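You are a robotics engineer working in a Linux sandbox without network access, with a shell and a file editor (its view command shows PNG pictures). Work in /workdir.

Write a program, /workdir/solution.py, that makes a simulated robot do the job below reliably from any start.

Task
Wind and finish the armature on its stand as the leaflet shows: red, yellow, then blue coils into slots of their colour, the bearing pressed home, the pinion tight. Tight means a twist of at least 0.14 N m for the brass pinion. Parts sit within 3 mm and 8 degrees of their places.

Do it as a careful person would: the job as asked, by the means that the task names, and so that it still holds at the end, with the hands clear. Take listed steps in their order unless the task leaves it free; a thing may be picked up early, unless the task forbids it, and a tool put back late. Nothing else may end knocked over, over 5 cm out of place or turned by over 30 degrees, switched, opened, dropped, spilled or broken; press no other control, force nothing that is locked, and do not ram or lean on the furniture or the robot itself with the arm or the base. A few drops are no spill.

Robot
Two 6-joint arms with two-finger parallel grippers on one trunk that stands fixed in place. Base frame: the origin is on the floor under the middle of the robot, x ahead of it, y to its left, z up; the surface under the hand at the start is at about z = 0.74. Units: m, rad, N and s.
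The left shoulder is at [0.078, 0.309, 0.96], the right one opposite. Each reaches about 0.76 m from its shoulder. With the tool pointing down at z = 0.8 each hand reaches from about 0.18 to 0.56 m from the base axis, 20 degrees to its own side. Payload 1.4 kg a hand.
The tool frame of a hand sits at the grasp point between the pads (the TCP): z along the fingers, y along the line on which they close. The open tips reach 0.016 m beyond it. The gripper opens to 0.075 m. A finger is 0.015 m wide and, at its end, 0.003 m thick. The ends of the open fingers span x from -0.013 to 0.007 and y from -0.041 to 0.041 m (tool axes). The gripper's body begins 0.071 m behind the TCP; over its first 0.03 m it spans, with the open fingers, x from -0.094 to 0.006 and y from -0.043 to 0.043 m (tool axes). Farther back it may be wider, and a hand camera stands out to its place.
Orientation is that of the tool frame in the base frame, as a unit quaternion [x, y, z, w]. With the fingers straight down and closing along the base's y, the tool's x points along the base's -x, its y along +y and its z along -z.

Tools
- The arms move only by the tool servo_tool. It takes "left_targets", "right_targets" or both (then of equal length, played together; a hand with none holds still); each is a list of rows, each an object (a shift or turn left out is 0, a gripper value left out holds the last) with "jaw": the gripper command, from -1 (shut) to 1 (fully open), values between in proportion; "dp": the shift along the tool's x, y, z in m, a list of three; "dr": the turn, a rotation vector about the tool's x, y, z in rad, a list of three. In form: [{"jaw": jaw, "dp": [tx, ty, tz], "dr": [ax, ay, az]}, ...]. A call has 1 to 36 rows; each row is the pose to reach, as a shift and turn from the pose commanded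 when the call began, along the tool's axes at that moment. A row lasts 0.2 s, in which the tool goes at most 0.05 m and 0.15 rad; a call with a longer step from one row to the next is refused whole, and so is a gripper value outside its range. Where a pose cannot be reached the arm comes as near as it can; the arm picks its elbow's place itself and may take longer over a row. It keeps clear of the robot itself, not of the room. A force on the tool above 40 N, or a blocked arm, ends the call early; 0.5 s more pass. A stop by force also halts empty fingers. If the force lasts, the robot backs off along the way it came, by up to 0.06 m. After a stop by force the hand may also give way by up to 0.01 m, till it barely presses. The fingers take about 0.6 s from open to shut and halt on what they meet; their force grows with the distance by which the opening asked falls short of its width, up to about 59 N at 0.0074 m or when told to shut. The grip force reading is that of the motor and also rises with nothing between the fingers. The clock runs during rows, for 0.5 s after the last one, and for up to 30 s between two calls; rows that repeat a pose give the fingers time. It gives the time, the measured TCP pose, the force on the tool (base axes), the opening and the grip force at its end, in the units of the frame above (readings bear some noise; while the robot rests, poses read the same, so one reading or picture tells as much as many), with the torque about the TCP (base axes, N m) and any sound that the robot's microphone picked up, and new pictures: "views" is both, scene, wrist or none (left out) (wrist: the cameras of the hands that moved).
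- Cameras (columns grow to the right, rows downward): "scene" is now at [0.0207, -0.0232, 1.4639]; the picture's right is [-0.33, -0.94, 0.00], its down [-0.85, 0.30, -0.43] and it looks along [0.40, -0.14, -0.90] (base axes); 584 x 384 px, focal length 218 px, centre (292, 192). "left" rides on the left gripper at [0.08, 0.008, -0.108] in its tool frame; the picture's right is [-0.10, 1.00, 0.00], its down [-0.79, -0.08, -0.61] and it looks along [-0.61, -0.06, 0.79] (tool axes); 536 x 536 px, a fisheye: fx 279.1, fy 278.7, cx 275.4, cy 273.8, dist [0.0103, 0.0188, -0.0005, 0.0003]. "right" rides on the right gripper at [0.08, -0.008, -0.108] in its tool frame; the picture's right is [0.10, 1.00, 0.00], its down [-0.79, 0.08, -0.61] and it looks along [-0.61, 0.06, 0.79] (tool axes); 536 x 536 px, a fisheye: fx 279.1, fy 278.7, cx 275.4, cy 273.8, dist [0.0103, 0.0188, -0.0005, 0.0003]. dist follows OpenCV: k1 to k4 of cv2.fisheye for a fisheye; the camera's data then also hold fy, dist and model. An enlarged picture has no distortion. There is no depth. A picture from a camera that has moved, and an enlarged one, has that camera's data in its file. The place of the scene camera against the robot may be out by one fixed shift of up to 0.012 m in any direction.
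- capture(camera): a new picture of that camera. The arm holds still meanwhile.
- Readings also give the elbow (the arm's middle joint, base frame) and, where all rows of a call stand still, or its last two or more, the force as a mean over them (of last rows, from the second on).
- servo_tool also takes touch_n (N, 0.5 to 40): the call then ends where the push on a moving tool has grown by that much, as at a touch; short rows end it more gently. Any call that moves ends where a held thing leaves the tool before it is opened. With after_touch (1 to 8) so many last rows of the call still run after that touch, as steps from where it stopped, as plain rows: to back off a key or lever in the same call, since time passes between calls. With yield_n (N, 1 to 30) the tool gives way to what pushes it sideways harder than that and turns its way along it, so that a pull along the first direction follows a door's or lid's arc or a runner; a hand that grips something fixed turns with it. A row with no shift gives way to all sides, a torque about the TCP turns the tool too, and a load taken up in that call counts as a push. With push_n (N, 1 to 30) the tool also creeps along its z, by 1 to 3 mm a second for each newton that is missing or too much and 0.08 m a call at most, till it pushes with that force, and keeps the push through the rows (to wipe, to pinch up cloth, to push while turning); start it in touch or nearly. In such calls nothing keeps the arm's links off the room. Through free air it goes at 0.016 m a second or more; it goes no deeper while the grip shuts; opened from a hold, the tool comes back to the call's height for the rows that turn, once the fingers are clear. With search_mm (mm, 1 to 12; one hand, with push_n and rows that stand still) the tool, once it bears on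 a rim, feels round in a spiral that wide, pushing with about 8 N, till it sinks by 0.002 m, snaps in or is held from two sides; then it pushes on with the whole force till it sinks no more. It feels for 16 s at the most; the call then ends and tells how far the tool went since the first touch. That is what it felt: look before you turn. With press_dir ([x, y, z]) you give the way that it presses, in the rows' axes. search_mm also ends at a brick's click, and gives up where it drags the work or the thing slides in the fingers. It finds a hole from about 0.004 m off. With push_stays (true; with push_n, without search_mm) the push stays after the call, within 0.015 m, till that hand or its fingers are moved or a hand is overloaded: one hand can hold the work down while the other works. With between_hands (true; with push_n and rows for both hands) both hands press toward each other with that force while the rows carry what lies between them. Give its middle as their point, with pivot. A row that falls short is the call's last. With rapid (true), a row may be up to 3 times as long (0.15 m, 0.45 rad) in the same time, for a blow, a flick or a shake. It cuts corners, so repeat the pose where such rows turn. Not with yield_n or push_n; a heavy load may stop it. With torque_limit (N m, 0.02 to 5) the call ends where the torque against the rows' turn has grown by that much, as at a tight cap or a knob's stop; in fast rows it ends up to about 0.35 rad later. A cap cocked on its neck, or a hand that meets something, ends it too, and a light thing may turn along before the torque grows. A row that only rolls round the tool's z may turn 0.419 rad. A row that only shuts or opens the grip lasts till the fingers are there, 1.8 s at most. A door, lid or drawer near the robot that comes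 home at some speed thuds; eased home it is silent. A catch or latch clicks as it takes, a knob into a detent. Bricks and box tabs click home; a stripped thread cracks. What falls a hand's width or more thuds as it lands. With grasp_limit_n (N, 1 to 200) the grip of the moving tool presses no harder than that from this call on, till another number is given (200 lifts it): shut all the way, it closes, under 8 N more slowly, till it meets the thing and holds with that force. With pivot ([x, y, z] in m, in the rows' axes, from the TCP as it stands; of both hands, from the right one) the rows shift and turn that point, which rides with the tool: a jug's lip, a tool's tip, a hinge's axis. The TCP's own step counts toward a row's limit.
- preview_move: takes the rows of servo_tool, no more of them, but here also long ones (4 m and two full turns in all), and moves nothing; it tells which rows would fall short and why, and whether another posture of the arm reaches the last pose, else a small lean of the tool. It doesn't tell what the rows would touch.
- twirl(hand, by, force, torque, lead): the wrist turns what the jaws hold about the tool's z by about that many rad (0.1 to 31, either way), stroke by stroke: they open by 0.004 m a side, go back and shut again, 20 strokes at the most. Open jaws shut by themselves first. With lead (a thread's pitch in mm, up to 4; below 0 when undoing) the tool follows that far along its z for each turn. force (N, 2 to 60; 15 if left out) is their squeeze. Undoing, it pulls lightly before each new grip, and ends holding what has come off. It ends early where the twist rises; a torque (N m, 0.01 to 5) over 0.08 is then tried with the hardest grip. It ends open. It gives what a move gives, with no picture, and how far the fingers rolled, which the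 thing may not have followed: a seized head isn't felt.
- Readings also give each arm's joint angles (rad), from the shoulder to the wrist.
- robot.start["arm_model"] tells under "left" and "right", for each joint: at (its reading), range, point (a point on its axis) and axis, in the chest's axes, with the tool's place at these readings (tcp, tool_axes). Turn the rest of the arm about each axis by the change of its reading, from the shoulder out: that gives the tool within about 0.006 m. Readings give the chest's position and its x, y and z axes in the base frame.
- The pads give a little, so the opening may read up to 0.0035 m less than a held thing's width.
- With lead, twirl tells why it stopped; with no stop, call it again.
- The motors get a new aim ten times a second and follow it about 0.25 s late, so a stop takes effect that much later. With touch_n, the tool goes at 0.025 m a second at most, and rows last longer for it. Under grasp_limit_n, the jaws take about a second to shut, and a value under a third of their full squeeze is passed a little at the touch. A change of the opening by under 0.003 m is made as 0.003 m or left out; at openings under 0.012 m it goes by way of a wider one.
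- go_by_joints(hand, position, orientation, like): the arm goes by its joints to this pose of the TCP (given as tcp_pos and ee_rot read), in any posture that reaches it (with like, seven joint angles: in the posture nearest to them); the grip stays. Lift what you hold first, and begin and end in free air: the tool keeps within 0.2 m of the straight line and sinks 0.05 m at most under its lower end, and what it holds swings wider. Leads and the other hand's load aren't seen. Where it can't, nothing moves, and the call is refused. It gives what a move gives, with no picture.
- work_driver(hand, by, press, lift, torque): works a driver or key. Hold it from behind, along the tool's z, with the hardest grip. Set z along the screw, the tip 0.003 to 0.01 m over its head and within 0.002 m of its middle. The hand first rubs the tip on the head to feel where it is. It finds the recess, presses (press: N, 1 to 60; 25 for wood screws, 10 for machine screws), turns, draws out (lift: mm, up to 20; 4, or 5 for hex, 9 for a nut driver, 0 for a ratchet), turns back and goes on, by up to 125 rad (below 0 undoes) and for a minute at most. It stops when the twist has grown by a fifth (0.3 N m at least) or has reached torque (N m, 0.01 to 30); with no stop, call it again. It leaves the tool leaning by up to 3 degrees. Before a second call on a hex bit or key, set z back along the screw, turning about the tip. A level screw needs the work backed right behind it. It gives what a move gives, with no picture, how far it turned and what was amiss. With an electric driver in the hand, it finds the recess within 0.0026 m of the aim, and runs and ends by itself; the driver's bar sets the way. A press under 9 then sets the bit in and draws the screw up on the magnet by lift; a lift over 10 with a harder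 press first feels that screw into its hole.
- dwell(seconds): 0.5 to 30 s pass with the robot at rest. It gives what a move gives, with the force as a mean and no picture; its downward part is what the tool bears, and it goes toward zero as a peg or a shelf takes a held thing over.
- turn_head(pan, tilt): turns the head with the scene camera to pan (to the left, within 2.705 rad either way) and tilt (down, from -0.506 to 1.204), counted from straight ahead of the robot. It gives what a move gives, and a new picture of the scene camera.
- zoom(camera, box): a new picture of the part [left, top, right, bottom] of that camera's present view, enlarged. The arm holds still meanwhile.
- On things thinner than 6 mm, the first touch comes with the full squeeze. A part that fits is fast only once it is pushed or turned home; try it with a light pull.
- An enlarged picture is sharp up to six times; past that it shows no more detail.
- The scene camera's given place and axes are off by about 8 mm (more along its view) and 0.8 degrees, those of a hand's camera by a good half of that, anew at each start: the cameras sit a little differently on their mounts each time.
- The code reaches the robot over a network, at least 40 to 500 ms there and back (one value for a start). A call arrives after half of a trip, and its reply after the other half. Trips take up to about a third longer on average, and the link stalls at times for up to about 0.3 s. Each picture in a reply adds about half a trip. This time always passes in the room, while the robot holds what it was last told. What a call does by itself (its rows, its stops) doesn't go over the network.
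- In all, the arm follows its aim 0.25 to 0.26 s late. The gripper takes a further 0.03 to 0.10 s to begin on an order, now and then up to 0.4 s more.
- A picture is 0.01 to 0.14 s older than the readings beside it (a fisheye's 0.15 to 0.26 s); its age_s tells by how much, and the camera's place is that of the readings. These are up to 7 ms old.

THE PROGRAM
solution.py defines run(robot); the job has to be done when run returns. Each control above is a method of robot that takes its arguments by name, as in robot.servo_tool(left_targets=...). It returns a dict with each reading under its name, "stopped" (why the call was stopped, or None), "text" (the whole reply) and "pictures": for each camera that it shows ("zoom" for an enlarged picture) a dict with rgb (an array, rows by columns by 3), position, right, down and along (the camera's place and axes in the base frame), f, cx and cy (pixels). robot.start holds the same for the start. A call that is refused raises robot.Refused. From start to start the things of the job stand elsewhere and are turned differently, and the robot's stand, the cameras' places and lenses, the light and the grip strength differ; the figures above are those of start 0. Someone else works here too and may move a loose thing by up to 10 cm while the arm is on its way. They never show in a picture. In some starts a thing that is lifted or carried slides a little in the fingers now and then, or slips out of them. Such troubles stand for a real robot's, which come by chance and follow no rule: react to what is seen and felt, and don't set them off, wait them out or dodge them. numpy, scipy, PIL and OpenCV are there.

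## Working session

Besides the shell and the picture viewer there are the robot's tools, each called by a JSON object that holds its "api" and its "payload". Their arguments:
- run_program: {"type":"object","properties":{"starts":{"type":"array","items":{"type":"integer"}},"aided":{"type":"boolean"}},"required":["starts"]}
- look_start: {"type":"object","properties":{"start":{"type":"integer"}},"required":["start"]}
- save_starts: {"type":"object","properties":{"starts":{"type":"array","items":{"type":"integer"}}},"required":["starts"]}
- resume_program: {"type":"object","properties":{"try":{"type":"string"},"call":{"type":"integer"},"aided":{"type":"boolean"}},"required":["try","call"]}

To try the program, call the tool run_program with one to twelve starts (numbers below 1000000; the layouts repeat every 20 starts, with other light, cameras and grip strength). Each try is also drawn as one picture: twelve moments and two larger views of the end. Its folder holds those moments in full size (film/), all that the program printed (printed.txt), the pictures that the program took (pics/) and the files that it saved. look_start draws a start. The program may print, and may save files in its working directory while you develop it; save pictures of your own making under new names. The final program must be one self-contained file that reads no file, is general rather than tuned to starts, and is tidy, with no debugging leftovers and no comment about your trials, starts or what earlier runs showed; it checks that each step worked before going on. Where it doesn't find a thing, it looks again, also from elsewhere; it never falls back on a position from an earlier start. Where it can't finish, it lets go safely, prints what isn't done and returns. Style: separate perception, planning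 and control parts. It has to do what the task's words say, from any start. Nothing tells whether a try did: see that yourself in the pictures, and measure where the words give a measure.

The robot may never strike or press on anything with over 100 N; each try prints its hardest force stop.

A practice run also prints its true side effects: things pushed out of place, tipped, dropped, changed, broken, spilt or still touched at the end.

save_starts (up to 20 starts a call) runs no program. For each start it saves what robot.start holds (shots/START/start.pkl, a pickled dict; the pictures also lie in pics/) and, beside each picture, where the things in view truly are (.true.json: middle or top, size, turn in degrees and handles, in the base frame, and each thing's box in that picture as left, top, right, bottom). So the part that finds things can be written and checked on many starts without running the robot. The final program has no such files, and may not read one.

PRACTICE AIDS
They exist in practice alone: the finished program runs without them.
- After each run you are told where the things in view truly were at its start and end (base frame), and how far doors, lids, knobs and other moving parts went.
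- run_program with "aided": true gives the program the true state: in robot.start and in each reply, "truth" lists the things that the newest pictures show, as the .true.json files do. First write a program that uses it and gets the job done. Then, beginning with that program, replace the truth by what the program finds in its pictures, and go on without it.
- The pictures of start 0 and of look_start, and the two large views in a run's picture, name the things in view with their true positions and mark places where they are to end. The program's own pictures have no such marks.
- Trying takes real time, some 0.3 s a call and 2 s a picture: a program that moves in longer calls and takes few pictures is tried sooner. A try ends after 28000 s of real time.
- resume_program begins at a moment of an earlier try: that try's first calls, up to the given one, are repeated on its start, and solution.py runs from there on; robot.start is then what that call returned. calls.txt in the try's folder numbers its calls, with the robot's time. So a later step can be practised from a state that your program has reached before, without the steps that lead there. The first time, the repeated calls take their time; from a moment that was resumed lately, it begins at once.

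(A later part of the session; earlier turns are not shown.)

```bash
cd /workdir && cat src/80_job.py && cat dev/e47.py
```

```text
# ======================================================================================
# The job: what the hands' cameras see of the work
# ======================================================================================

def seen(name, view, shape, guess, leeway, reach, least=0.4):
    """The pose of a thing near its guess; after a poor match it is sought farther aside, nearer and deeper."""
    fit, sight = locate(view, shape, guess, leeway, reach), unit(guess[:3, 3] - view.eye)
    for depth in (0, -0.01, 0.01):
        if fit.share < least + 0.15:
            other = locate(view, shape, shifted(guess, depth * sight), leeway, reach + 0.014)
            fit = other if other.share > fit.share + 0.1 else fit
    if fit.share < least:
        raise Mishap(f"the {name} is not seen where it should be")
    return fit.pose


def levelled(frame, height):
    """The frame set upright about the point at this height on its axis."""
    return upright(apply(frame, height * Z) - height * Z, heading_of(frame))


def cover(ring, height):
    """The cylinder, in millimetres, that a ring at this height hides."""
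    return ring.radius / MM, height / MM, (height + ring.height) / MM


def see_held(hand, name, view, shape, headings=(0,)):
    """Learns how a thing lies in the fingers, in which it may have slid, or tipped about the pads."""
    pads, best = pose(apply(hand.tool, 0.7 * TIP)), None
    for tip in np.array([0, 8, -8, 16, -16, 24, -24]) * DEG:
        guess = nudged(pads, np.r_[ORIGIN, tip * hand.tool[:3, 1]]) @ inverse(pads) @ hand.held
        starts = [slide_onto(view, shape, guess @ upright(ORIGIN, turn), 0.008 if tip else 0.004) for turn in headings]
        fit = locate(view, shape, max(starts, key=lambda match: match[1])[0], spread(3, 4, 3), 0.002)
        best = fit if best is None or fit.share > best.share else best
        if best.share > 0.55:
            break
    log("  in hand %.2f" % best.share, show(difference(best.pose, hand.held)))  #dev
    if best.share < 0.25:
        raise Mishap(f"the {name} is not seen in the fingers")
    hand.grasp = inverse(best.pose) @ hand.tool


# ======================================================================================
# The job: its steps
# ======================================================================================

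class Job:
    """The steps of the leaflet, each with its checks, and what is done after a mishap."""

    def __init__(self, robot):
        self.bench = Bench(robot)
        self.hands = self.left, self.right = [Hand(robot, side, self.bench.obstacles) for side in ("left", "right")]
        self.loose, self.mouths = [CORE, *RINGS], {name: coil_mouths(name) for name in COIL_COLOURS}
        self.taken, self.fitted = {}, []

    def steps(self):
        return ([("looking over the bench", self.prepare), ("the core in its stand", self.mount_core)]
                + [(f"the {name} coils", partial(self.wind, name)) for name in COIL_COLOURS]
                + [(f"the {ring.name}", partial(self.fit_ring, ring)) for ring in RINGS])

    def persist(self, step):
        """Does a step; after a mishap it lets go, looks over the bench and takes the step up anew."""
        for attempt in range(6):
            try:
                if attempt:
                    self.stand_clear()
                    self.look_again()
                return step()
            except Mishap as mishap:
                print("went amiss:", mishap)
        raise Unfinished("it went amiss too often")

    def stand_clear(self):
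        for hand in self.hands:
            hand.withdraw()

    def use(self, hand):
        for other in self.hands:
            if other is not hand:
                other.park()
        return hand

    def look_again(self):
        """Finds anew all that is still loose, since it may have been moved."""
        bench = self.bench
        for thing in self.loose:
            bench.forget(thing.name)
        bench.survey(self.loose)
        if any(self.mouths.values()) and not bench.survey([RACK]):
            bench.survey_coils()

    def sweep(self, near):
        """Brings a hand's camera over one tile of the bench after another, the nearest to this point first."""
        for tile in sorted(SEARCH_TILES, key=lambda tile: norm(tile - near)):
            hand = self.left if tile[1] > 0 else self.right
            with suppress(Unfinished):
                self.use(hand).go(vantage(hand.kinematics, tile), hand.OPEN)
                yield hand, tile

    def find(self, thing):
        """Where a thing stands; what the head does not see is sought with the hands' cameras."""
        bench = self.bench
        if thing.name not in bench.places:
            self.stand_clear()
            missed = (bench.survey([thing], hand.look, [tile[:2]], 0.13) for hand, tile in self.sweep(0.5 * X))
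            if bench.survey([thing]) and all(missed):
                raise Unfinished(f"the {thing.name} is nowhere to be seen")
        return bench.places[thing.name]

    def find_fallen(self, part, near):
        """The pose of a part that has fallen; the search goes on till it is seen plainly, or else the best sight counts."""
        best = 0.35, None
        for hand, tile in self.sweep(near):
            for rough in part.guesses(hand.look(tile, 0.13)):
                close = hand.look(apply(rough[0], part.middle), 0.065)
                for fit in (best_fit(close, part, guesses) for guesses in part.guesses(close)):
                    log("  fallen?", "%.2f" % fit.share, mm(apply(fit.pose, part.middle)), fit.pose[:3, 2], fit.pose[:3, 0])  #dev
                    best = max(best, (fit.share, fit.pose), key=lambda match: match[0])
            if best[0] > 0.6:
                break
        if best[1] is None:
            raise Unfinished(f"the fallen {part.name} is nowhere to be seen")
        return best[1]

    def fetch(self, part, frame, goals):
        """Takes up a fallen part; returns the hand, the pose that it is to bring it to, and that pose's key if it is a goal."""
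        hand, frame, grasp, end, key = plan_righting(self.hands, part, frame, goals, self.bench.free_spot())
        self.use(hand).go(shifted(frame @ grasp, 0.05 * Z), part_opening(part))
        for height in (0.02, 0):
            view = hand.look(apply(frame, part.middle), 0.05)
            frame = seen(part.name, view, part.shape, frame, part.leeway / 2, 0.01, 0.3)
            log("  fallen at", mm(apply(frame, part.middle)), frame[:3, 2], frame[:3, 0])  #dev
            hand.slide(shifted(frame @ grasp, height * Z))
        rep(hand, frame @ grasp, "  at fallen")  #dev
        hand.dip(apply(hand.tool, TIP), (hand.tool - frame @ grasp)[2, 3] + 4 * MM)
        hand.grip(part.name, part.width, 25)
        rep(hand, frame @ grasp, "  gripped")  #dev
        hand.lift(inverse(frame) @ hand.tool, rings((part.width / 2, 0), (part.width / 2, part.height), count=2), 0.06)
        return hand, end, key

    def lay_down(self, hand, part, place):
        hand.set_down(place)
        rep(hand, place @ hand.grasp, "  laid")  #dev
        hand.release(part_opening(part))
        hand.rise(0.05)

    def recover_coil(self, name):
        """Finds a coil that has fallen and brings it to its slots or, where that is easier, back into the rack."""
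        part, near = FALLEN_COILS[name], self.bench.places["rack"][:3, 3]
        ends = [*range(len(self.mouths[name])), *product(self.bench.free_places(), (1, -1))]
        goals = {into: self.bench.places["core"] @ self.mouths[name][into] if isinstance(into, int)
                 else self.bench.places["rack"] @ in_rack(*into) for into in ends}
        for _ in range(4):
            hand, place, into = self.fetch(part, self.find_fallen(part, near), goals)
            if into is not None:
                return self.deliver(hand, name, into)
            self.lay_down(hand, part, place)
            near = place[:3, 3]
        raise Mishap(f"the fallen {part.name} does not come upright")

    def stand_up(self, ring, part):
        """Finds a ring that has fallen and, if it has tumbled, stands it on the bench again."""
        goals, place = dict(enumerate(leaning(part, self.bench.free_spot() + part.middle, (-15, 0, 15)))), self.taken[ring]
        self.bench.forget(ring.name)
        for _ in range(4):
            frame = self.find_fallen(part, place[:3, 3])
            if lean_of(frame) < 20 * DEG:
                return self.bench.note(ring, levelled(frame, part.middle[2]))
            hand, place, _ = self.fetch(part, frame, goals)
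            self.lay_down(hand, part, place)
        raise Mishap(f"the fallen {part.name} does not come upright")

    def prepare(self):
        """Finds the things with the head, and shows each hand where they are."""
        bench = self.bench
        for hand in self.hands:
            hand.park()
        bench.turn_head()
        bench.note_leaflet()
        bench.survey((STAND, RACK, CORE))
        for thing in (STAND, RACK, CORE):
            self.find(thing)
        bench.survey_coils()
        bench.survey(RINGS)
        bench.forget("unseen")
        for hand, landmarks in ((self.left, (STAND, RACK)), (self.right, (STAND, CORE))):
            self.calibrate(self.use(hand), landmarks)

    def calibrate(self, hand, landmarks):
        """Brings a hand's readings into line with what the head has seen; a poor sight is taken anew from aside."""
        for thing, reach in zip(landmarks, (0.04, 0.015)):
            known = self.find(thing)
            for turn in (0, 25, -25):
                heading = hand.kinematics.bearing(known[:3, 3]) + turn * DEG
                tip = np.r_[known[:2, 3], 0.90 if thing is CORE else 0.84] - 0.05 * radial(heading)
                hand.go(nearest_pose(hand.kinematics, hand_at(tip, heading, 20 * DEG)))
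                if not hand.fingers_seen:
                    hand.find_fingers()
                view = hand.look(known[:3, 3], thing.radius + reach + (0.075 if thing is RACK else 0.012))
                fit = locate_landmark(view, thing.shape, known, reach)
                log("  calibrate", hand.side, thing.name, "%.2f" % fit.share, show(difference(fit.pose, known)))  #dev
                if fit.share > 0.55 and hand.fingers_seen:
                    hand.calibrate(fit.pose, known)
                    break
            else:
                raise Mishap(f"the {hand.side} camera does not see both its fingers and the {thing.name}")

    def mount_core(self):
        """Moves the core from its holder into the stand's socket."""
        bench, core, stand = self.bench, self.find(CORE), self.find(STAND)
        hand, grasp, way_round = plan_core(self.hands, core, shifted(stand, SEAT * Z))
        log("--- core", hand.side, round(facing(core @ grasp) / DEG), round(facing(stand @ way_round @ grasp) / DEG))  #dev
        self.use(hand).go(shifted(core @ grasp, 0.045 * Z), hand.OPEN)
        for height in (0.02, 0):
            core = seen("core", hand.look(core[:3, 3] - 0.01 * Z, 0.042), core_shape, core, spread(8, 1.5, 2), 0.008)
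            hand.slide(shifted(core @ grasp, height * Z))
        hand.grip("core", 60 * MM, 40)
        bench.forget("core")
        hand.lift(grasp, CORE_POINTS, 0.06, CORE_WEIGHT)
        hand.go(shifted(stand @ way_round @ grasp, (SEAT + 0.055) * Z))

        def sight(hidden):
            nonlocal stand
            stand = seen("stand", hand.look(stand[:3, 3] + 0.03 * Z, 0.1), stand_shape, stand, spread(8, 1.5, 2), 0.012)
            see_held(hand, "core", hand.look(hand.tool[:3, 3], 0.042), core_shape)
            log("  core over stand", show(difference(inverse(stand @ way_round) @ hand.held, pose(SEAT * Z))))  #dev
            return shifted(levelled(stand, 0.03) @ way_round @ hand.grasp, (SEAT + SOCKET_DEPTH) * Z)

        hand.insert("core", sight, CORE_END, 0.055 - SOCKET_DEPTH, 0.016, 1.3 * MM)
        hand.slide(shifted(sight(0.016), -(SOCKET_DEPTH + 0.004) * Z), learn=0)
        if (sight(SOCKET_DEPTH) - hand.tool)[2, 3] < SOCKET_DEPTH - 8 * MM:
            raise Mishap("the core does not go down in its stand")
        hand.release(hand.OPEN)
        seat = shifted(stand, SEAT * Z) @ way_round
        core = seen("core", hand.look(hand.tool[:3, 3], 0.042), core_shape, seat, spread(5, 2, 2), 0.008)
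        off = difference(core, seat)
        log("  core seated", show(off))  #dev
        if off[2] > 1.5 * MM or norm(off[3:5]) > 2 * DEG or abs(off[5]) > 6 * DEG:
            raise Mishap("the core does not sit in its stand")
        bench.note(CORE, shifted(bench.places["stand"], SEAT * Z))
        self.loose.remove(CORE)
        hand.rise(0.03)

    def wind(self, name):
        """Puts both coils of a colour into their slots."""
        mouths = self.mouths[name]
        if len(self.bench.racked(name)) < len(mouths):
            hand = self.hover(0.045)
            mouths[:] = [mouth for mouth in mouths if not self.coil_is_home(hand, name, self.bench.places["core"], mouth)]
        while mouths:
            if not self.bench.racked(name):
                self.recover_coil(name)
                continue
            for carry in plan_winding(self.hands, self.bench, name, mouths):
                log("---", name, carry.place, carry.into, carry.hand.side, round(180 - lean_of(carry.grasp) / DEG), "%.1f" % carry.score)  #dev
                self.take_coil(self.use(carry.hand), carry.place, carry.grasp)
                self.deliver(carry.hand, name, carry.into)

    def deliver(self, hand, name, into):
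        """Puts the held coil into a mouth of the core, given by its index, or into a place of the rack with its bow."""
        if isinstance(into, int):
            self.insert_coil(hand, name, self.mouths[name][into])
            del self.mouths[name][into]
        else:
            self.rack_coil(hand, name, *into)
        hand.rise(0.03)

    def hover(self, height):
        """Brings a hand to where it sees the armature, its fingertips at this height over the slots."""
        core = self.bench.places["core"][:3, 3]
        hand = min(self.hands, key=lambda hand: norm(hand.kinematics.points[0] - core))
        bearing = hand.kinematics.bearing(core)
        self.use(hand).go(nearest_pose(hand.kinematics, hand_at(core + height * Z, bearing, 15 * DEG)), hand.OPEN)
        return hand

    def take_coil(self, hand, place, grasp):
        """Draws the coil in this place out of the rack."""
        name, bow = self.bench.coils[place]
        coil, middle = self.bench.places["rack"] @ in_rack(place, bow), COIL_HEIGHTS[name] * MM - 0.015
        hand.go(shifted(coil @ grasp, 0.035 * Z), COIL_OPENING)
        look = lambda: hand.look(apply(coil, middle * Z), 0.045)
        see = lambda reach: seen("coil", look(), racked_coil(name), coil, spread(8, 3, 3), reach)
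        coil = see(0.012)
        hand.slide(shifted(coil @ grasp, 0.012 * Z))
        with suppress(Mishap):  # from this low, taller coils may hide it
            coil = see(0.004)
        hand.slide(coil @ grasp)
< truncated lines 288-326 >
...= partial(rack_shape, self.bench.free_places())
        self.enter_coil(hand, name, shape, self.bench.places["rack"], rack_mouth(place, bow), 12 * MM, 1.2 * MM)
        self.bench.note_coil(place, name, bow)

    def fit_ring(self, ring):
        """Brings a ring down the shaft to its seat; after a mishap it first looks where the ring has got to."""
        core, height = self.bench.places["core"], None
        if ring in self.taken:
            hand = self.hover(0.085)
            core, height = self.seek_on_shaft(hand, core, ring)
            if height is None and ring is PINION:
                self.stand_up(ring, FALLEN_PINION)
        if height is None:
            hand, tilt, on_bench, at_shaft = plan_ring(self.hands, ring, self.find(ring), core)
            log("---", ring.name, hand.side, round(tilt / DEG), round(on_bench / DEG), round(at_shaft / DEG))  #dev
            self.take_ring(self.use(hand), ring, tilt, on_bench)
            hand.go(over(core, 0.082, hand.grasp, at_shaft))
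            core, height = self.lower_ring(hand, ring, core, np.inf)
        self.bench.forget(ring.name)
        for _ in range(4):
            if height > RING_RESTS[ring]:
                self.grip_on_shaft(hand, core, ring, height)
                core, height = self.lower_ring(hand, ring, core, height + 2.5 * MM)
        if height > RING_RESTS[ring]:
            raise Mishap(f"the {ring.name} has not gone down the shaft")
        if ring is BEARING:
            self.press_home(hand, core, ring, height)
        if ring is PINION:
            hand = self.screw_tight(hand, core, ring, height)
        if ring is not BAND:
            self.straighten(hand, core, ring)
        self.loose.remove(ring)
        self.fitted.append(cover(ring, RING_SEATS[ring]))
        hand.rise(0.04)

    def take_ring(self, hand, ring, tilt, heading):
        """Picks a ring up from the bench and learns how it lies in the fingers."""
        frame, opening = self.bench.places[ring.name], ring_opening(ring)
        tool = lambda height: hand_at(frame[:3, 3] + (RING_GRIPS[ring] + height) * Z, heading, tilt)
        hand.go(tool(0.035), opening)
        for height, reach in ((0.012, 0.016), (0, 0.005)):
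            view = hand.look(frame[:3, 3] + ring.height / 2 * Z, ring.radius * 1.1 + reach)
            frame = seen(ring.name, view, ring.shape, ring.best_heading(view, frame, reach)[0], spread(6, 1, 5), 0.002)
            log("  ring at", mm(frame[:3, 3]), "%.1f" % (lean_of(frame) / DEG))  #dev
            hand.settle(tool(height), 1.2 * MM + height)
        rep(hand, tool(0), "  at ring")  #dev
        middle = apply(inverse(hand.tool), frame[:3, 3]) * (1, 0, 1)
        grasp = inverse(upright(apply(hand.tool, middle), heading_of(frame))) @ hand.tool
        hand.grip(ring.name, 2 * ring.radius, ring_squeeze(ring))
        self.bench.forget(ring.name)
        self.taken[ring] = frame
        hand.lift(grasp, ring_points(ring), 0.03)
        see_held(hand, ring.name, hand.look(hand.held[:3, 3], max(0.024, 1.2 * ring.radius)), ring.shape, ring.headings)

    def see_armature(self, hand, core, ring, height=None):
        """The armature's pose and a close picture of the ring at this height on it, or else in the fingers."""
        near = hand.held[:3, 3] if height is None else apply(core, (height + ring.height / 2) * Z)
        wide, close = hand.look(apply(core, 0.025 * Z), 0.055), hand.look(near, max(0.024, 1.25 * ring.radius))
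        if height is None:
            see_held(hand, ring.name, close, ring.shape, ring.headings)
            height = (inverse(core) @ hand.held)[2, 3]
        shape = partial(armature_shape, self.fitted + [cover(ring, height)])
        rough = seen("armature", wide, shape, core, spread(6, 0.5, 2), 0.008, 0.3)
        return fit_shape([wide, close], shape, core, spread(6, 0.5, 2), 0.7 * MM, rough).pose, close

    def match_on_shaft(self, hand, core, ring, height):
        """How well a ring is seen on the shaft round about this height, the armature's pose and the ring's height."""
        core, close = self.see_armature(hand, core, ring, height)
        shape, guess = partial(on_shaft, ring.shape), core @ pose(height * Z)
        starts = [slide_onto(close, shape, guess @ upright(rise * Z, turn), 0.002)
                  for rise in np.arange(-6, 11, 2) * MM for turn in ring.headings]
        fit = locate(close, shape, max(starts, key=lambda match: match[1])[0], spread(3, 0.5, 5), 0.002)
        log("  on shaft %.2f" % fit.share, mm((inverse(core) @ fit.pose)[:3, 3]), "core", show(difference(core, self.bench.places["core"])))  #dev
        on_core = (inverse(core) @ fit.pose)[:3, 3]
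        return fit.share if norm(on_core[:2]) < (4 if ring is BAND else 1.8) * MM else 0.0, core, on_core[2]

    def see_on_shaft(self, hand, core, ring, height):
        share, core, height = self.match_on_shaft(hand, core, ring, height)
        if share < 0.3:
            raise Mishap(f"the {ring.name} is not seen on the shaft")
        return core, height

    def seek_on_shaft(self, hand, core, ring):
        """The armature's pose and a ring's height on it, wherever it may have come to rest; None if it is not on."""
        best = 0.3, core, None
        for height in (RING_RESTS[ring] - 2 * MM, *(entry - 4 * MM for entry, _ in RING_GATES[ring][::-1])):
            if best[0] < 0.45:
                best = max(best, self.match_on_shaft(hand, core, ring, height), key=lambda match: match[0])
        if best[2] is not None:
            top = (SEAT + best[2] + ring.height) / MM
            self.bench.obstacles.post(f"fitted {ring.name}", self.bench.places["core"][:3, 3], (ring.radius / MM, top))
        return best[1:]

    def grip_on_shaft(self, hand, core, ring, height):
        frame = core @ pose(height * Z)
        hand.settle(pose(apply(frame, RING_GRIPS[ring] * Z) - hand.tool[:3, :3] @ TIP, hand.tool[:3, :3]), 1.2 * MM)
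        hand.grip(ring.name, 2 * ring.radius, 15)
        hand.grasp, hand.load = inverse(frame) @ hand.tool, ring_points(ring)

    def lower_ring(self, hand, ring, core, below):
        """Brings the held ring down, lining it up above each place below this height where the shaft widens.

        Lets go, and returns the armature's pose and the ring's height on it.
        """
        core, passed = self.see_armature(hand, core, ring)[0], True
        for entry, tolerance in RING_GATES[ring]:
            if passed and entry < below:
                hand.slide(over(core, entry + 4.5 * MM, hand.grasp, facing(hand.tool)))
                core, passed = self.pass_gate(hand, ring, core, entry, tolerance, 8 if entry == TOP else 3)
                if entry == TOP and not passed:
                    raise Mishap(f"the {ring.name} does not go over the shaft")
                hand.put_back = None
        if passed:
            hand.slide(over(core, RING_DROPS[ring], hand.grasp, facing(hand.tool)), learn=0)
        hand.release(ring_opening(ring))
        core, height = self.seek_on_shaft(hand, core, ring)
        if height is None:
            raise Mishap(f"the {ring.name} is not seen on the shaft")
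        return core, height

    def pass_gate(self, hand, ring, core, entry, tolerance, tries):
        """Eases the held ring down past this height; where it catches, it tries a little to each side."""
        for attempt in range(tries):
            if attempt:
                hand.dip(hand.held[:3, 3], -5 * MM)
            offset = 0.35 * MM * np.sqrt(max(attempt - 1, 0)) * radial(facing(hand.tool) + 2.4 * (attempt - 2))
            core, gap = self.aim_ring(hand, ring, core, entry, offset, tolerance)
            for _ in range(2):
                if gap > -1.5 * MM:
                    hand.dip(hand.held[:3, 3], gap + 3.5 * MM)
                    core, _ = self.see_armature(hand, core, ring)
                    gap = (inverse(core) @ hand.held)[2, 3] - entry
                    log("  dipped", mm((inverse(core) @ hand.held)[:3, 3]), "gap %.1f" % (gap / MM), "lean", np.degrees(core[:2, 2]))  #dev
            if gap < -1.5 * MM:
                return core, True
        return core, False

    def aim_ring(self, hand, ring, core, entry, offset, tolerance):
        """Holds the ring where a dip of the arm lands it on the axis; returns the armature's pose and the gap."""
        for attempt in range(10):
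            core, _ = self.see_armature(hand, core, ring)
            bottom, on_core = hand.held[:3, 3], inverse(core) @ hand.held
            gap = on_core[2, 3] - entry
            landing = hand.kinematics.forward(hand.dipped(bottom, gap)) @ inverse(hand.grasp)
            miss = apply(core, entry * Z) + offset - landing[:3, 3]
            log("  on core", mm(on_core[:3, 3]), "tip %.1f" % (lean_of(on_core) / DEG), "gap %.1f miss" % (gap / MM), mm(miss), "lean", np.degrees(core[:2, 2]))  #dev
            if gap < -1.5 * MM:
                return core, gap
            if lean_of(on_core) > 3 * DEG or norm(miss[:2]) > 4 * MM or not 1 * MM < gap < 8 * MM:
                hand.slide(over(core, entry + 4.5 * MM, hand.grasp, facing(hand.tool)))
            elif norm(miss[:2]) > tolerance * max(1, attempt / 2.5):
                hand.trim(bottom, miss, tolerance)
            else:
                return core, gap
        raise Mishap(f"the {ring.name} does not come to rest over the shaft")

    def straighten(self, hand, core, ring):
        """Sets the armature upright, by a ring on its shaft, if it has come to lean in its socket."""
        for _ in range(4):
            core, height = self.see_on_shaft(hand, core, ring, RING_SEATS[ring])
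            if lean_of(core) < 1.5 * DEG:
                return
            self.grip_on_shaft(hand, core, ring, height)
            tip = apply(hand.tool, TIP)
            hand.trim(tip, (SOCKET_FLOOR - tip[2]) * core[:3, 2] * (1, 1, 0), 0.6 * MM)
            hand.release(ring_opening(ring))
        raise Mishap("the armature leans in its stand")

    def press_home(self, hand, core, ring, height):
        """Presses a ring down with the fingertips' corners, one at each side of the shaft."""
        for force in (24, 28, 32, 35):
            axes, top = hand_axes(facing(hand.tool), 10 * DEG), apply(core, (height + ring.height) * Z)
            goal = pose(top + 3.5 * MM * Z - axes @ CORNER, axes)
            hand.set_jaw(ring_opening(ring), 3)
            hand.settle(goal, 1.5 * MM)
            hand.line_up(lambda: goal, lambda: CORNER, 0.8 * MM)
            hand.set_jaw(12.5 * MM, 3)
            corner = apply(hand.tool, CORNER)
            hand.dip(corner, corner[2] - top[2] + 3 * MM)
            snapped = hand.push(force)
            log("  pushed", force, mm(apply(hand.tool, CORNER) - top), hand.force)  #dev
            hand.dip(corner, -6 * MM)
            hand.set_jaw(ring_opening(ring), 3)
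            core, height = self.see_on_shaft(hand, core, ring, height)
            if height < RING_SEATS[ring] + (1.2 if snapped else 0.6 if force > 30 else 0) * MM:
                return
        raise Mishap(f"the {ring.name} does not go home")

    def screw_tight(self, hand, core, ring, height):
        """Runs a ring down its thread under a light grip, then turns it under a hard one till it is tight."""
        tip = lambda: apply(core, (height + 7 * MM) * Z)
        turner, first, last = plan_strokes(self.hands, tip())
        if turner is not hand:
            hand.rise(0.04)
            hand = self.use(turner)
            hand.go(hand_at(tip() + 0.025 * Z, (first + last) / 2, SCREW_TILT), SCREW_OPENING)
            core, height = self.see_on_shaft(hand, core, ring, height)
        hand.settle(hand_at(tip(), facing(hand.tool), SCREW_TILT), 1.5 * MM)
        before = np.inf
        for _ in range(int(12 * np.pi / (first - last))):
            hand.swing(apply(hand.tool, TIP), first - facing(hand.tool))
            core, height = self.see_on_shaft(hand, core, ring, height)
            goal = hand_at(tip(), first, SCREW_TILT)
            log("  tip off", mm(apply(hand.tool, TIP) - tip()))  #dev
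            hand.line_up(lambda: goal, lambda: TIP, 1.5 * MM, 2.5 * MM)
            if height < RING_SEATS[ring] + (1.2 if height > before - 0.1 * MM else 0.3) * MM:
                hand.grip(ring.name, 2 * ring.radius, 55)
                tight = hand.twist(apply(hand.tool, TIP), last - first, TIGHT)
            else:
                hand.grip(ring.name, 2 * ring.radius, 10)
                hand.swing(apply(hand.tool, TIP), last - first)
                tight = False
            hand.release(SCREW_OPENING)
            if tight:
                return hand
            before = height
        raise Mishap(f"the {ring.name} does not come tight")


def run(robot):
    """Does the steps in their order; where one cannot be done, it says what is left. The hands end clear."""
    job = Job(robot)
    steps = job.steps()
    try:
        while steps:
            job.persist(steps[0][1])
            steps.pop(0)
    except Exception as reason:
        log(traceback.format_exc()[-1500:])  #dev
        print(f"stopped, since {reason}; not done: {', '.join(name for name, _ in steps)}")
    with suppress(Unfinished, robot.Refused):
        job.stand_clear()
def relocate(job,ring,rng):
    b=job.bench; here=job.find(ring); opts=[]
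    for a in np.arange(0,360,20)+rng.uniform(0,20):
        t=here[:3,3]+0.1*radial(a*DEG)
        if b.obstacles.clearance(t[None],(ring.name,'trunk'))>ring.radius+0.02:
            far=np.hypot(t[0]-0.06,t[1]+0.3)
            opts.append((max(far-0.5,(0.33-t[0])*1.2,-t[1]-0.53)+rng.uniform(0,0.03),t))
    for _,t in sorted(opts,key=lambda o:-o[0]):
        try: hand,tilt,heading,_=plan_ring(job.hands,ring,upright(t),b.places['core'])
        except Unfinished: print('   unreachable',ring.name,mm(t)); continue
        s,h0=best_heading(hand,here[:3,3]+RING_GRIPS[ring]*Z,tilt,ring_opening(ring),(0,0.04),(ring.name,))
        if s>-30: break
    else: return
    job.take_ring(job.use(hand),ring,tilt,h0)
    place=hand_at(t+(RING_GRIPS[ring]+0.002)*Z,heading,tilt)@inverse(hand.grasp)
    hand.set_down(place); hand.release(ring_opening(ring)); hand.rise(0.04); del job.taken[ring]
    print('MOVED',ring.name,mm(t),hand.side,round(tilt/DEG),round((heading-hand.kinematics.bearing(t))/DEG))
    job.stand_clear(); b.forget(ring.name); job.look_again()
def run(robot):
    job=Job(begin(robot)); rng=np.random.default_rng(int(abs(robot.start['left_tcp_pos'][0])*1e4))
    steps=job.steps(); job.mouths={n:[] for n in job.mouths}
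    for name,step in steps[:2]+steps[5:]:
        try:
            if isinstance(step,partial):
                try: relocate(job,step.args[0],rng)
                except Unfinished as e: print('move failed',e); job.stand_clear(); job.look_again(); job.taken.pop(step.args[0],None)
            job.persist(step); checkpoint(name.split()[-1],job)
        except Exception as e:
            print('FAILED',name,repr(e)); job.stand_clear()
    job.stand_clear()
```

```bash
cd /workdir && cat src/65_hand.py src/70_bench.py
```

```text
# ======================================================================================
# Control: cameras, and an arm that sees what it does
# ======================================================================================

class Camera:
    """One of the robot's cameras, with the colour cast that it has."""

    def __init__(self, robot, name, picture):
        self.robot, self.name = robot, name
        self.lens, self.white = View(picture), bench_white(picture)

    def look(self, point, radius):
        """An enlarged picture that shows this much round a point."""
        half = radius * self.lens.pixels_per_metre(point) * self.lens.size / self.lens.size.min()
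        half = np.clip(half, self.lens.size / 12, 0.45 * self.lens.size)
        middle = np.clip(self.lens.project(point), half, self.lens.size - half)
        box = np.rint(np.r_[middle - half, middle + half]).astype(int).tolist()
        view = View(self.robot.zoom(camera=self.name, box=box)["pictures"]["zoom"], self.white)
        view.pose = self.lens.pose
        return view


class Hand(Arm):
    """An arm with its camera, which keeps clear of the obstacles."""

    def __init__(self, robot, side, obstacles):
        super().__init__(robot, side)
        self.camera = Camera(robot, side, robot.start["pictures"][side])
        self.mount = inverse(self.tool) @ self.camera.lens.pose
        self.obstacles, self.parked, self.fingers_seen = obstacles, False, False
        self.grasp, self.load, self.put_back, self.gripped = None, np.zeros((0, 3)), None, 0.0

    def look(self, point, radius):
        self.camera.lens.pose = self.tool @ self.mount
        return self.camera.look(point, radius)

    def find_fingers(self):
        """Learns how the camera truly sits from where it sees the fingers."""
        view, shape = self.look(self.tool[:3, 3], 0.058), partial(fingers_shape, self.width)
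        sight = unit(self.tool[:3, 3] - view.eye)
        starts = [slide_onto(view, shape, shifted(self.tool, depth * sight), 0.016)[0] for depth in (-0.008, 0, 0.008)]
        fits = [fit_shape([view], shape, self.tool, spread(8, 0.6, 0.6), 4 * MM, start) for start in starts]
        fit = max(fits, key=lambda fit: fit.share)
        if fit.share > 0.6:
            self.mount, self.fingers_seen = inverse(fit.pose) @ view.pose, True

    def go(self, goal, opening=None):
        """Goes to a pose over whatever stands in the way."""
        points, self.parked = hand_points(max(self.width, opening or 0), self.mount), False
        if self.grasp is not None:
            points = np.vstack([points, apply(inverse(self.grasp), self.load)])
        route = plan_route(self.kinematics, self.joints, self.joints_for(goal), points, self.obstacles)
        if route is None:
            raise Unfinished(f"the {self.side} hand has no free way to {goal[:3, 3].round(3)}")
        self.travel(route, opening)

    def park(self):
        out = 1 if self.side == "left" else -1
        if not self.parked:
            self.go(pose((0.22, out * 0.5, 1.0), hand_axes(out * 45 * DEG, 10 * DEG)), self.OPEN)
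        self.parked = True

    @property
    def held(self):
        """The pose of the thing in the fingers."""
        return self.tool @ inverse(self.grasp)

    def rise(self, height):
        """Goes straight up or, at the end of its reach, swings up by the shoulder."""
        goal = shifted(self.tool, height * Z)
        if self.kinematics.margin(self.kinematics.solve(goal)) > 2 * DEG:
            self.slide(goal, learn=0)
        else:
            self.dip(self.tool[:3, 3], -height)

    def line_up(self, sight, point, tolerance, slack=3 * MM):
        """Looks and corrects till a point of the tool is where the goal that sight() gives would put it."""
        for attempt in range(8):
            goal = sight()
            miss, turn = apply(goal, point()) - apply(self.tool, point()), difference(goal, self.tool)[3:]
            if abs(miss[2]) > slack or norm(miss[:2]) > 4 * MM or norm(turn) > 2.5 * DEG:
                self.slide(goal)
            elif max(norm(miss[:2]) / tolerance, abs(turn[2]) / (1.5 * DEG)) > max(1, attempt / 4):
                self.trim(apply(self.tool, point()), miss, tolerance, turn[2])
            else:
                return
        raise Mishap(f"the {self.side} hand does not come to rest where it should")

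    def insert(self, name, sight, end, hover, depth, tolerance):
        """Lowers the held thing's end, a point in its own frame, from its hover over a hole this deep into it.

        sight(hidden) gives the tool's pose for that end at the hole's mouth, while so much of the thing is hidden.
        """
        def above(height):
            nonlocal mouth
            mouth = sight(0.0)
            return shifted(mouth, height * Z)

        mouth, point = shifted(self.tool, -hover * Z), lambda: apply(inverse(self.grasp), end)
        for _ in range(4):
            with suppress(Mishap):
                for _ in range(3):
                    goal = above(hover)
                    if norm((apply(goal, point()) - apply(self.tool, point()))[:2]) < 6 * MM:
                        break
                    self.slide(goal)
                self.slide(shifted(mouth, 0.02 * Z))
                self.line_up(partial(above, 6 * MM), point, tolerance)
                self.slide(shifted(mouth, -depth * Z), learn=0)
                if (sight(depth) - self.tool)[2, 3] > 0.55 * depth:
                    return
            if not self.holds():
                raise Mishap(f"the {name} has left the fingers")
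            self.rise(max(mouth[2, 3] + hover - self.tool[2, 3], 5 * MM))
        raise Mishap(f"the {name} does not go in")

    def grip(self, name, width, force):
        """Shuts the fingers on a thing of this width."""
        self.set_jaw(width - 10 * MM, 3, grasp_limit_n=force)
        if not -4.5 * MM < self.width - width < 2.5 * MM:
            raise Mishap(f"the {name} is not between the fingers")
        self.gripped = self.width

    def holds(self):
        self.set_jaw(None, 2)
        return abs(self.width - self.gripped) < 3.5 * MM

    def lift(self, grasp, load, height, weight=0.0, put_back=None):
        """Takes up what the fingers have gripped; load is its outline, as points in its own frame."""
        self.grasp, self.load, self.weight = grasp, load, weight
        self.put_back = put_back or partial(self.set_down, self.held)
        self.rise(height)

    def set_down(self, place):
        """Brings the held thing to this pose by the readings alone, and lets it bear lightly on what is there."""
        self.go(shifted(place @ self.grasp, 0.05 * Z))
        self.slide(place @ self.grasp, learn=0)
        self.dip(apply(self.tool, TIP), 4 * MM)

    def release(self, opening):
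        if self.weight:
            self.weight = 0.0
            self.send([self.aim_for(self.joints)] * 2)
        self.set_jaw(min(opening, self.OPEN), 3)
        self.grasp = self.put_back = None

    def withdraw(self):
        """Puts back where it came from what is still carried, lets go and parks."""
        if self.parked:
            return
        if self.holds() and self.put_back:
            with suppress(Unfinished):
                self.rise(0.03)
                self.put_back()
        if self.width < self.gripped - 3.5 * MM:
            self.weight = 0.0
        self.release(self.width + 14 * MM)
        with suppress(Unfinished):
            self.rise(0.03)
        self.park()


# ======================================================================================
# The job: where things are, and looking for them
# ======================================================================================

class Bench:
    """What is known of the things on the bench, from the head's camera."""

    TILES = [(0.47, -0.3), (0.47, -0.02), (0.47, 0.2), (0.33, -0.45), (0.6, -0.45), (0.3, -0.15), (0.6, -0.15), (0.35, 0.3)]

    def __init__(self, robot):
        self.robot, self.obstacles = robot, Obstacles()
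        self.places, self.coils, self.leaflet, self.camera = {}, {}, None, None
        self.obstacles.post("unseen", ORIGIN, (1000, 175))

    def turn_head(self, pan=-0.2, tilt=0.8):
        self.camera = Camera(self.robot, "scene", self.robot.turn_head(pan=pan, tilt=tilt)["pictures"]["scene"])

    def note_leaflet(self):
        """Notes the leaflet, which leans back, as an obstacle; its pictures must not be taken for the things."""
        self.leaflet = find_leaflet(self.camera.look(np.array([0.55, -0.08, BENCH]), 0.36))
        if self.leaflet is not None:
            left, right = self.leaflet
            frame = upright(right, np.arctan2(*(left - right)[1::-1]))
            steps = [(-20 - 0.25 * top, top) for top in (40, 90, 150, 210, 280)]
            self.obstacles.walls("leaflet", frame, *[((0, y), (norm(left - right) / MM, y), 30, top) for y, top in steps])

    def could_stand(self, thing, eye, point):
        taken = [name for name in ("stand", "rack", "holder") if name in self.obstacles.groups and name != thing.name]
        free = all(self.obstacles.clearance(point[None], set(self.obstacles.groups) - {name}) > 0 for name in taken)
        foot = np.r_[point[:2], BENCH]
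        return 0.18 < point[0] < 0.78 and abs(point[1]) < 0.7 and free and before_leaflet(self.leaflet, eye, foot)

    def survey(self, things, look=None, tiles=TILES, radius=0.17):
        """Looks over the bench for these things, with the head unless told otherwise; returns those not found."""
        missing, look = list(things), look or self.camera.look
        for x, y in tiles:
            if not missing:
                break
            view = look(np.array([x, y, BENCH]), radius)
            for thing in list(missing):
                for guess, score in thing.sightings(view, partial(self.could_stand, thing, view.eye))[:2]:
                    if score > 0.45 and self.confirm(thing, guess, look):
                        missing.remove(thing)
                        break
        return missing

    def confirm(self, thing, guess, look):
        """Takes a closer look at a sighting and notes the thing if it is there."""
        view = look(guess[:3, 3], thing.radius * 1.6 + 0.01)
        start, score = slide_onto(view, thing.shape, guess, 0.012) if thing.squared else thing.best_heading(view, guess, 4 * MM)
        fit = fit_shape([view], thing.shape, start, spread(8, 0.7, 4), 3 * MM)
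        log("  found", thing.name, mm(on_bench(view, fit.pose, thing.origin)[:3, 3]), "%.2f %.2f" % (score, fit.share))  #dev
        if score < 0.5 and fit.share < 0.5:
            return False
        self.note(thing, upright(on_bench(view, fit.pose, thing.origin)[:3, 3], wrap(heading_of(fit.pose), np.pi)))
        return True

    def note(self, thing, frame):
        """Records where a thing stands, also as an obstacle."""
        self.places[thing.name] = frame
        if thing is STAND:
            self.obstacles.walls("stand", frame, *[((x, -45), (x, 45), 18, 14) for x in (-33, 0, 33)], ((0, 0), (0, 0), 21, 43))
        elif thing is RACK:
            self.obstacles.walls("rack", frame, *[((x, -110), (x, 110), 19, RACK_TOP) for x in (-18, 18)])
        elif thing is CORE:
            top = (frame[2, 3] - BENCH) / MM
            self.obstacles.post("core", frame[:3, 3], (30, top), (7, top + 29), (5.5, top + 67))
            if "stand" not in self.places or norm((frame - self.places["stand"])[:2, 3]) > 0.04:
                self.obstacles.post("holder", frame[:3, 3], (26, 28))
        else:
            self.obstacles.post(thing.name, frame[:3, 3], (thing.radius / MM, thing.height / MM))

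    def note_coil(self, place, name, bow):
        self.coils[place] = name, bow
        y = RACK_PLACES[place] + 2 * bow
        self.obstacles.walls(place, self.places["rack"], ((-21, y), (21, y), 4.5, RACK_FLOOR + COIL_HEIGHTS[name]))

    def free_places(self):
        return set(range(len(RACK_PLACES))) - set(self.coils)

    def racked(self, name):
        return {place for place, coil in self.coils.items() if coil[0] == name}

    def free_spot(self):
        """A place on the bench with room to lay something down, if possible one that both hands reach."""
        spots = [np.array([0.35, y, BENCH]) for y in (0.04, 0.14, -0.25, -0.4)]
        return max(spots, key=lambda spot: min(self.obstacles.clearance(spot[None]), 0.06))

    def survey_coils(self):
        rack = self.places["rack"]
        for place in list(self.coils):
            self.forget(place)
        for place, coil in find_coils(self.camera.look(rack[:3, 3] + 0.03 * Z, 0.095), rack).items():
            self.note_coil(place, *coil)

    def forget(self, name):
        for record in (self.places, self.coils, self.obstacles.groups):
            record.pop(name, None)
```

```bash
cd /workdir && cat src/58_righting.py dev/t49.py dev/dbg.py dev/full.py; sed -n 286,328p src/80_job.py
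```

```text
# ======================================================================================
# Planning: how a fallen part is stood up again
# ======================================================================================

def part_opening(part):
    return part.width + 15 * MM


def leaning(part, point, leans):
    """Poses with a part's middle at this point, in every heading, leant about its x by so many degrees."""
    return [upright(point, heading * DEG) @ pose(ORIGIN, rotation(lean * DEG * X)) @ pose(-part.middle)
            for heading in range(0, 360, 30) for lean in leans]


def low_rating(hand, tool, part):
    """The rating of a pose in which the fingertips may touch what is under them, but nothing else may."""
    if tool[2, 2] > -0.55 or abs(tool[2, 1]) > 0.6:
        return -np.inf
    points = hand_points(part.width, hand.mount)
    body = apply(tool, points[points[:, 2] < -0.05])
    room = min(hand.obstacles.clearance(body), body[:, 2].min() - BENCH)
    if room < 3 * MM:
        return -np.inf
    sight = np.linspace(hand.mount[:3, 3], 2 * TIP, 12)
    elbow_room = hand.obstacles.clearance(apply(tool, np.vstack([points, sight])), ("rack", "stand", *ARMATURE))
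    cramped = max(16 - room / MM, 0) + 1.5 * max(15 - elbow_room / MM, 0)
    return rating(hand, lifted(tool, 0.008, 0.05), part_opening(part)) - cramped - 30 * abs(tool[2, 1]) - 5 * (1 + tool[2, 2])


def plan_righting(hands, part, frame, goals, spot):
    """The next move toward one of the goals: straight there, or to rest at a spot that is better to start from.

    Returns the hand, the part's pose as it is gripped, the grasp, the pose to end in, and its key if it is a goal.
    """
    grasps = [hand_at(part.middle, side * np.pi / 2, tilt * DEG) for side in (1, -1) for tilt in range(-176, 180, 4)]
    starts = [frame @ upright(ORIGIN, spin * np.pi / part.spins) for spin in range(part.spins)]
    rests = [rest for lean, height in part.rests.items() for rest in leaning(part, spot + height * MM * Z, [lean])]

    def ratings(frames, wanted):
        return np.array([[[low_rating(hand, frame @ grasp, part) if wanted[i, j] else -np.inf
                           for j, grasp in enumerate(grasps)] for i, hand in enumerate(hands)] for frame in frames])

    anything = np.ones((len(hands), len(grasps)), bool)
    picks, puts = ratings(starts, anything), ratings(goals.values(), anything)
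    scores = picks.max(0) + puts
    if scores.max() < -30:
        stops = ratings(rests, np.maximum(picks.max(0), puts.max(0)) > min(-40, picks.max() - 15))
        onward = (stops + puts.max(0)).max((1, 2), initial=-45, keepdims=True)
        scores = np.vstack([scores, picks.max(0) + stops + onward - 5])
    if scores.max() < -110:
        raise Unfinished(f"no hand can pick up the fallen {part.name}")
    end, i, j = np.unravel_index(scores.argmax(), scores.shape)
    key, place = [*goals.items(), *product([None], rests)][end]
    log("--- right", part.name, hands[i].side, "grasp", (j % 89) * 4 - 176, "end", end, key, "%.1f" % scores.max())  #dev
    return hands[i], starts[picks[:, i, j].argmax()], grasps[j], place, key


exec(open('/workdir/dev/dv.py').read())
from multiprocessing import Pool
def log(*a): pass
_,job=loadck('runs/074_start205/ck_bearing.pkl'); b=job.bench
b.obstacles.groups['trunk']=Obstacles().groups['trunk']; b.forget('pinion')
xs=np.arange(0.74,0.19,-0.03); ys=np.arange(0.0,-0.63,-0.05)
def ring_at(a):
    ring,x,y=globals()[a[0]],a[1],a[2]
    if b.obstacles.clearance(np.array([[x,y,BENCH]]))<ring.radius: return '    #   '
    try: h,t,hb,hs=plan_ring(job.hands,ring,upright(np.array([x,y,BENCH])),b.places['core'])
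    except Unfinished: return '    --  '
    return '%s%3d%4d'%(h.side[0],round(t/DEG),round((hb-h.kinematics.bearing(np.array([x,y,0])))/DEG))
if __name__=='__main__':
  with Pool(os.cpu_count()) as p:
    for name in sys.argv[1:]:
        r=p.map(ring_at,[(name,x,y) for x in xs for y in ys]); print(name); print('     ',' '.join('%8.2f'%y for y in ys))
        for i,x in enumerate(xs): print('%.2f '%x,' '.join(r[i*len(ys):(i+1)*len(ys)]))
# ---- development harness (not part of the final program)
import pickle,io,os,time,traceback
np.set_printoptions(precision=2,suppress=True,linewidth=200)
class Proxy:
    def __init__(s,robot,calls=0): s.robot=robot; s.calls=calls; s.start=robot.start; s.Refused=robot.Refused; s.truth={}
    def __getattr__(s,name):
        f=getattr(s.robot,name)
        def call(**k):
            s.calls+=1; r=f(**k)
            for t in (r.get('truth') or []): s.truth.setdefault(t['name'],[]); 
            if r.get('truth'): s.last_truth=r['truth']
            if 'zoom' in (r.get('pictures') or {}): s.rgb=r['pictures']['zoom']['rgb']
            with open('replies.txt','a') as fh: fh.write('[%d] %s %s\n%s\n'%(s.calls,name,{a:(len(b) if a.endswith('targets') else b) for a,b in k.items()},r['text']))
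            if r.get('stopped'): print('   [%d] STOPPED %s'%(s.calls,r['stopped']))
            if r.get('heard'): print('   [%d] heard %s'%(s.calls,r['heard']))
            return r
        return call
PX=None
class _P(pickle.Pickler):
    def persistent_id(s,o):
        if isinstance(o,Proxy): return 'PX'
        if isinstance(o,Thing) or (callable(o) and getattr(o,'__name__',None) in globals() and globals()[o.__name__] is o and getattr(o,'__module__',None)==__name__):
            return next((k for k,v in globals().items() if v is o),None)
class _U(pickle.Unpickler):
    def persistent_load(s,k): return globals()[k]
def checkpoint(name,job):
    with open('ck_%s.pkl'%name,'wb') as f: _P(f).dump((PX.calls,job))
    print('== checkpoint',name,'call',PX.calls)
def restore(robot,path):
    global PX
    PX=Proxy(robot); PX.calls,job=_U(open(path,'rb')).load(); return job
def begin(robot):
    global PX
    PX=Proxy(robot); return PX
def mm(v): return np.round(np.asarray(v)*1e3,1)
def show(d): return '%s %s'%(mm(d[:3]),np.round(np.degrees(d[3:]),1))
def log(*a): print('[%d]'%PX.calls,*a)
def _overlay(view,shape,frame):
    im=np.clip(view.rgb*(150/max(60,np.median(view.rgb))),0,255).astype(np.uint8)
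    p=Probes(view,shape,frame); p.scan(5); m=p.misses(frame) if len(p.points) else []
    for uv,x in zip(p.pixels,m):
        cv2.circle(im,tuple(np.rint(uv*8).astype(int)),9,(0,255,0) if abs(x)<1.2 else (255,160,0) if abs(x)<6 else (255,0,255),-1,cv2.LINE_AA,3)
    return im
_locate=locate
def locate(view,shape,guess,leeway,reach):
    fit=_locate(view,shape,guess,leeway,reach); name=getattr(shape,'func',shape).__name__[:-6]
    os.makedirs('fits',exist_ok=True)
    cv2.imwrite('fits/%03d_%s.jpg'%(PX.calls,name),_overlay(view,shape,fit.pose)[...,::-1],[1,92])
    with open('fits/%03d_%s.pkl'%(PX.calls,name),'wb') as f: _P(f).dump((view.pose,PX.calls,shape,guess,leeway,reach,fit.pose))
    with open('fits/log.txt','a') as f: f.write('[%d] %s share %.2f off %s\n'%(PX.calls,name,fit.share,show(difference(fit.pose,guess))))
    return fit
class J: pass
def rep(a,goal,tag):
    log(tag,show(difference(goal,a.tool)),'dq',mm(a.aim-a.joints),'F',a.force,'w %.1f'%(a.width*1e3))
_follow=Arm.follow
def _f(s,path,opening=None,learn=0.0):
    q0=s.joints.copy(); leads={k:v.copy() for k,v in s.leads.items()}; path=list(path)
    try: _follow(s,path,opening,learn)
    finally:
        with open('moves.pkl','ab') as f: pickle.dump((PX.calls,s.side,q0,np.array(path),s.joints.copy(),leads,s.weight,learn,s.aim.copy()),f)
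Arm.follow=_f
def keep(name,v): pickle.dump((v.rgb.astype(np.float16),v.pose,v.focal,v.centre),open('%s.pkl'%name,'wb'))
_look=Camera.look
def _l(s,point,radius):
    v=_look(s,point,radius); os.makedirs('views',exist_ok=True)
    pickle.dump((s.white,v.pose,v.focal,v.centre,cv2.imencode('.png',PX.rgb)[1]),open('views/%03d.pkl'%PX.calls,'wb')); return v
Camera.look=_l
import sys,builtins
def log(*a):
    with open('log.txt','a') as f: builtins.print('[%d]'%PX.calls,*a,file=f)
    if VERBOSE: builtins.print('[%d]'%PX.calls,*a)
VERBOSE=False
def print(*a,**k):
    if k: return builtins.print(*a,**k)
    log(*a)
    if not VERBOSE and not str(a[0]).startswith('=='): builtins.print('[%d]'%PX.calls,*a)
_run=run
_persist=Job.persist
def _p(s,step):
    r=_persist(s,step); n=getattr(step,'args',None); n=(n[0] if isinstance(n[0],str) else n[0].name) if n else step.__name__
    checkpoint(n,s); return r
Job.persist=_p
def run(robot):
    try: _run(begin(robot))
    except Exception: print(traceback.format_exc()[-1200:])
            coil = see(0.004)
        hand.slide(coil @ grasp)
        rep(hand, coil @ grasp, "  at coil")  #dev
        hand.line_up(lambda: coil @ grasp, lambda: TIP, 2.5 * MM)
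        hand.grip("coil", COIL_WIDTH, 20)
        self.bench.forget(place)
        hand.lift(grasp, coil_points(name), 0.03, put_back=partial(self.rack_coil, hand, name, place, bow))

    def enter_coil(self, hand, name, shape, target, mouth, depth, tolerance):
        """Lowers the held coil's legs into the holes at this pose of a target; returns the target's pose."""
        def sight(hidden):
            nonlocal target
            low, high = apply(target @ mouth, -0.015 * Z), apply(hand.held, COIL_HEIGHTS[name] * MM * Z)
            view = hand.look((low + high) / 2, 0.028 + 0.32 * norm(high - low))
            target = seen("coil's place", view, shape, target, spread(8, 1.5, 2), 0.008, 0.33)
            see_held(hand, "coil", view, partial(coil_shape, name, hidden / MM))
            log("  coil in mouth", show(difference(inverse(target @ mouth) @ hand.held, np.eye(4))))  #dev
            return target @ mouth @ hand.grasp

        hand.go(target @ mouth @ COIL_HOVER @ hand.grasp)
        hand.insert(f"{name} coil", sight, ORIGIN, COIL_HOVER[2, 3], depth, tolerance)
        hand.release(COIL_OPENING)
        return target

    def insert_coil(self, hand, name, mouth):
        core = self.enter_coil(hand, name, wound_core(name), self.bench.places["core"], mouth, COIL_ENTRY, 1.0 * MM)
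        self.bench.obstacles.post("coils", core[:3, 3], (25, (SEAT - COIL_DEPTH) / MM + COIL_HEIGHTS[name]))
        if not self.coil_is_home(hand, name, core, mouth):
            raise Mishap(f"the {name} coil is not down in its slots")

    def coil_is_home(self, hand, name, core, mouth):
        view = hand.look(core[:3, 3] + 0.005 * Z, 0.042)
        core = seen("core", view, wound_core(name), core, spread(6, 1, 1), 0.008)
        shape, home = partial(coil_shape, name, COIL_DEPTH / MM), pose(-COIL_DEPTH * Z)
        coil = locate(view, shape, core @ mouth @ home, spread((1, 1, 8), 2, 2), 0.006)
        off = difference(inverse(core @ mouth) @ coil.pose, home)
        log("  coil seated %.2f" % coil.share, show(off))  #dev
        return coil.share > 0.24 and off[2] < 3.5 * MM and norm(off[:2]) < 4 * MM

    def rack_coil(self, hand, name, place, bow):
        shape = partial(rack_shape, self.bench.free_places())
        self.enter_coil(hand, name, shape, self.bench.places["rack"], rack_mouth(place, bow), 12 * MM, 1.2 * MM)
        self.bench.note_coil(place, name, bow)
```

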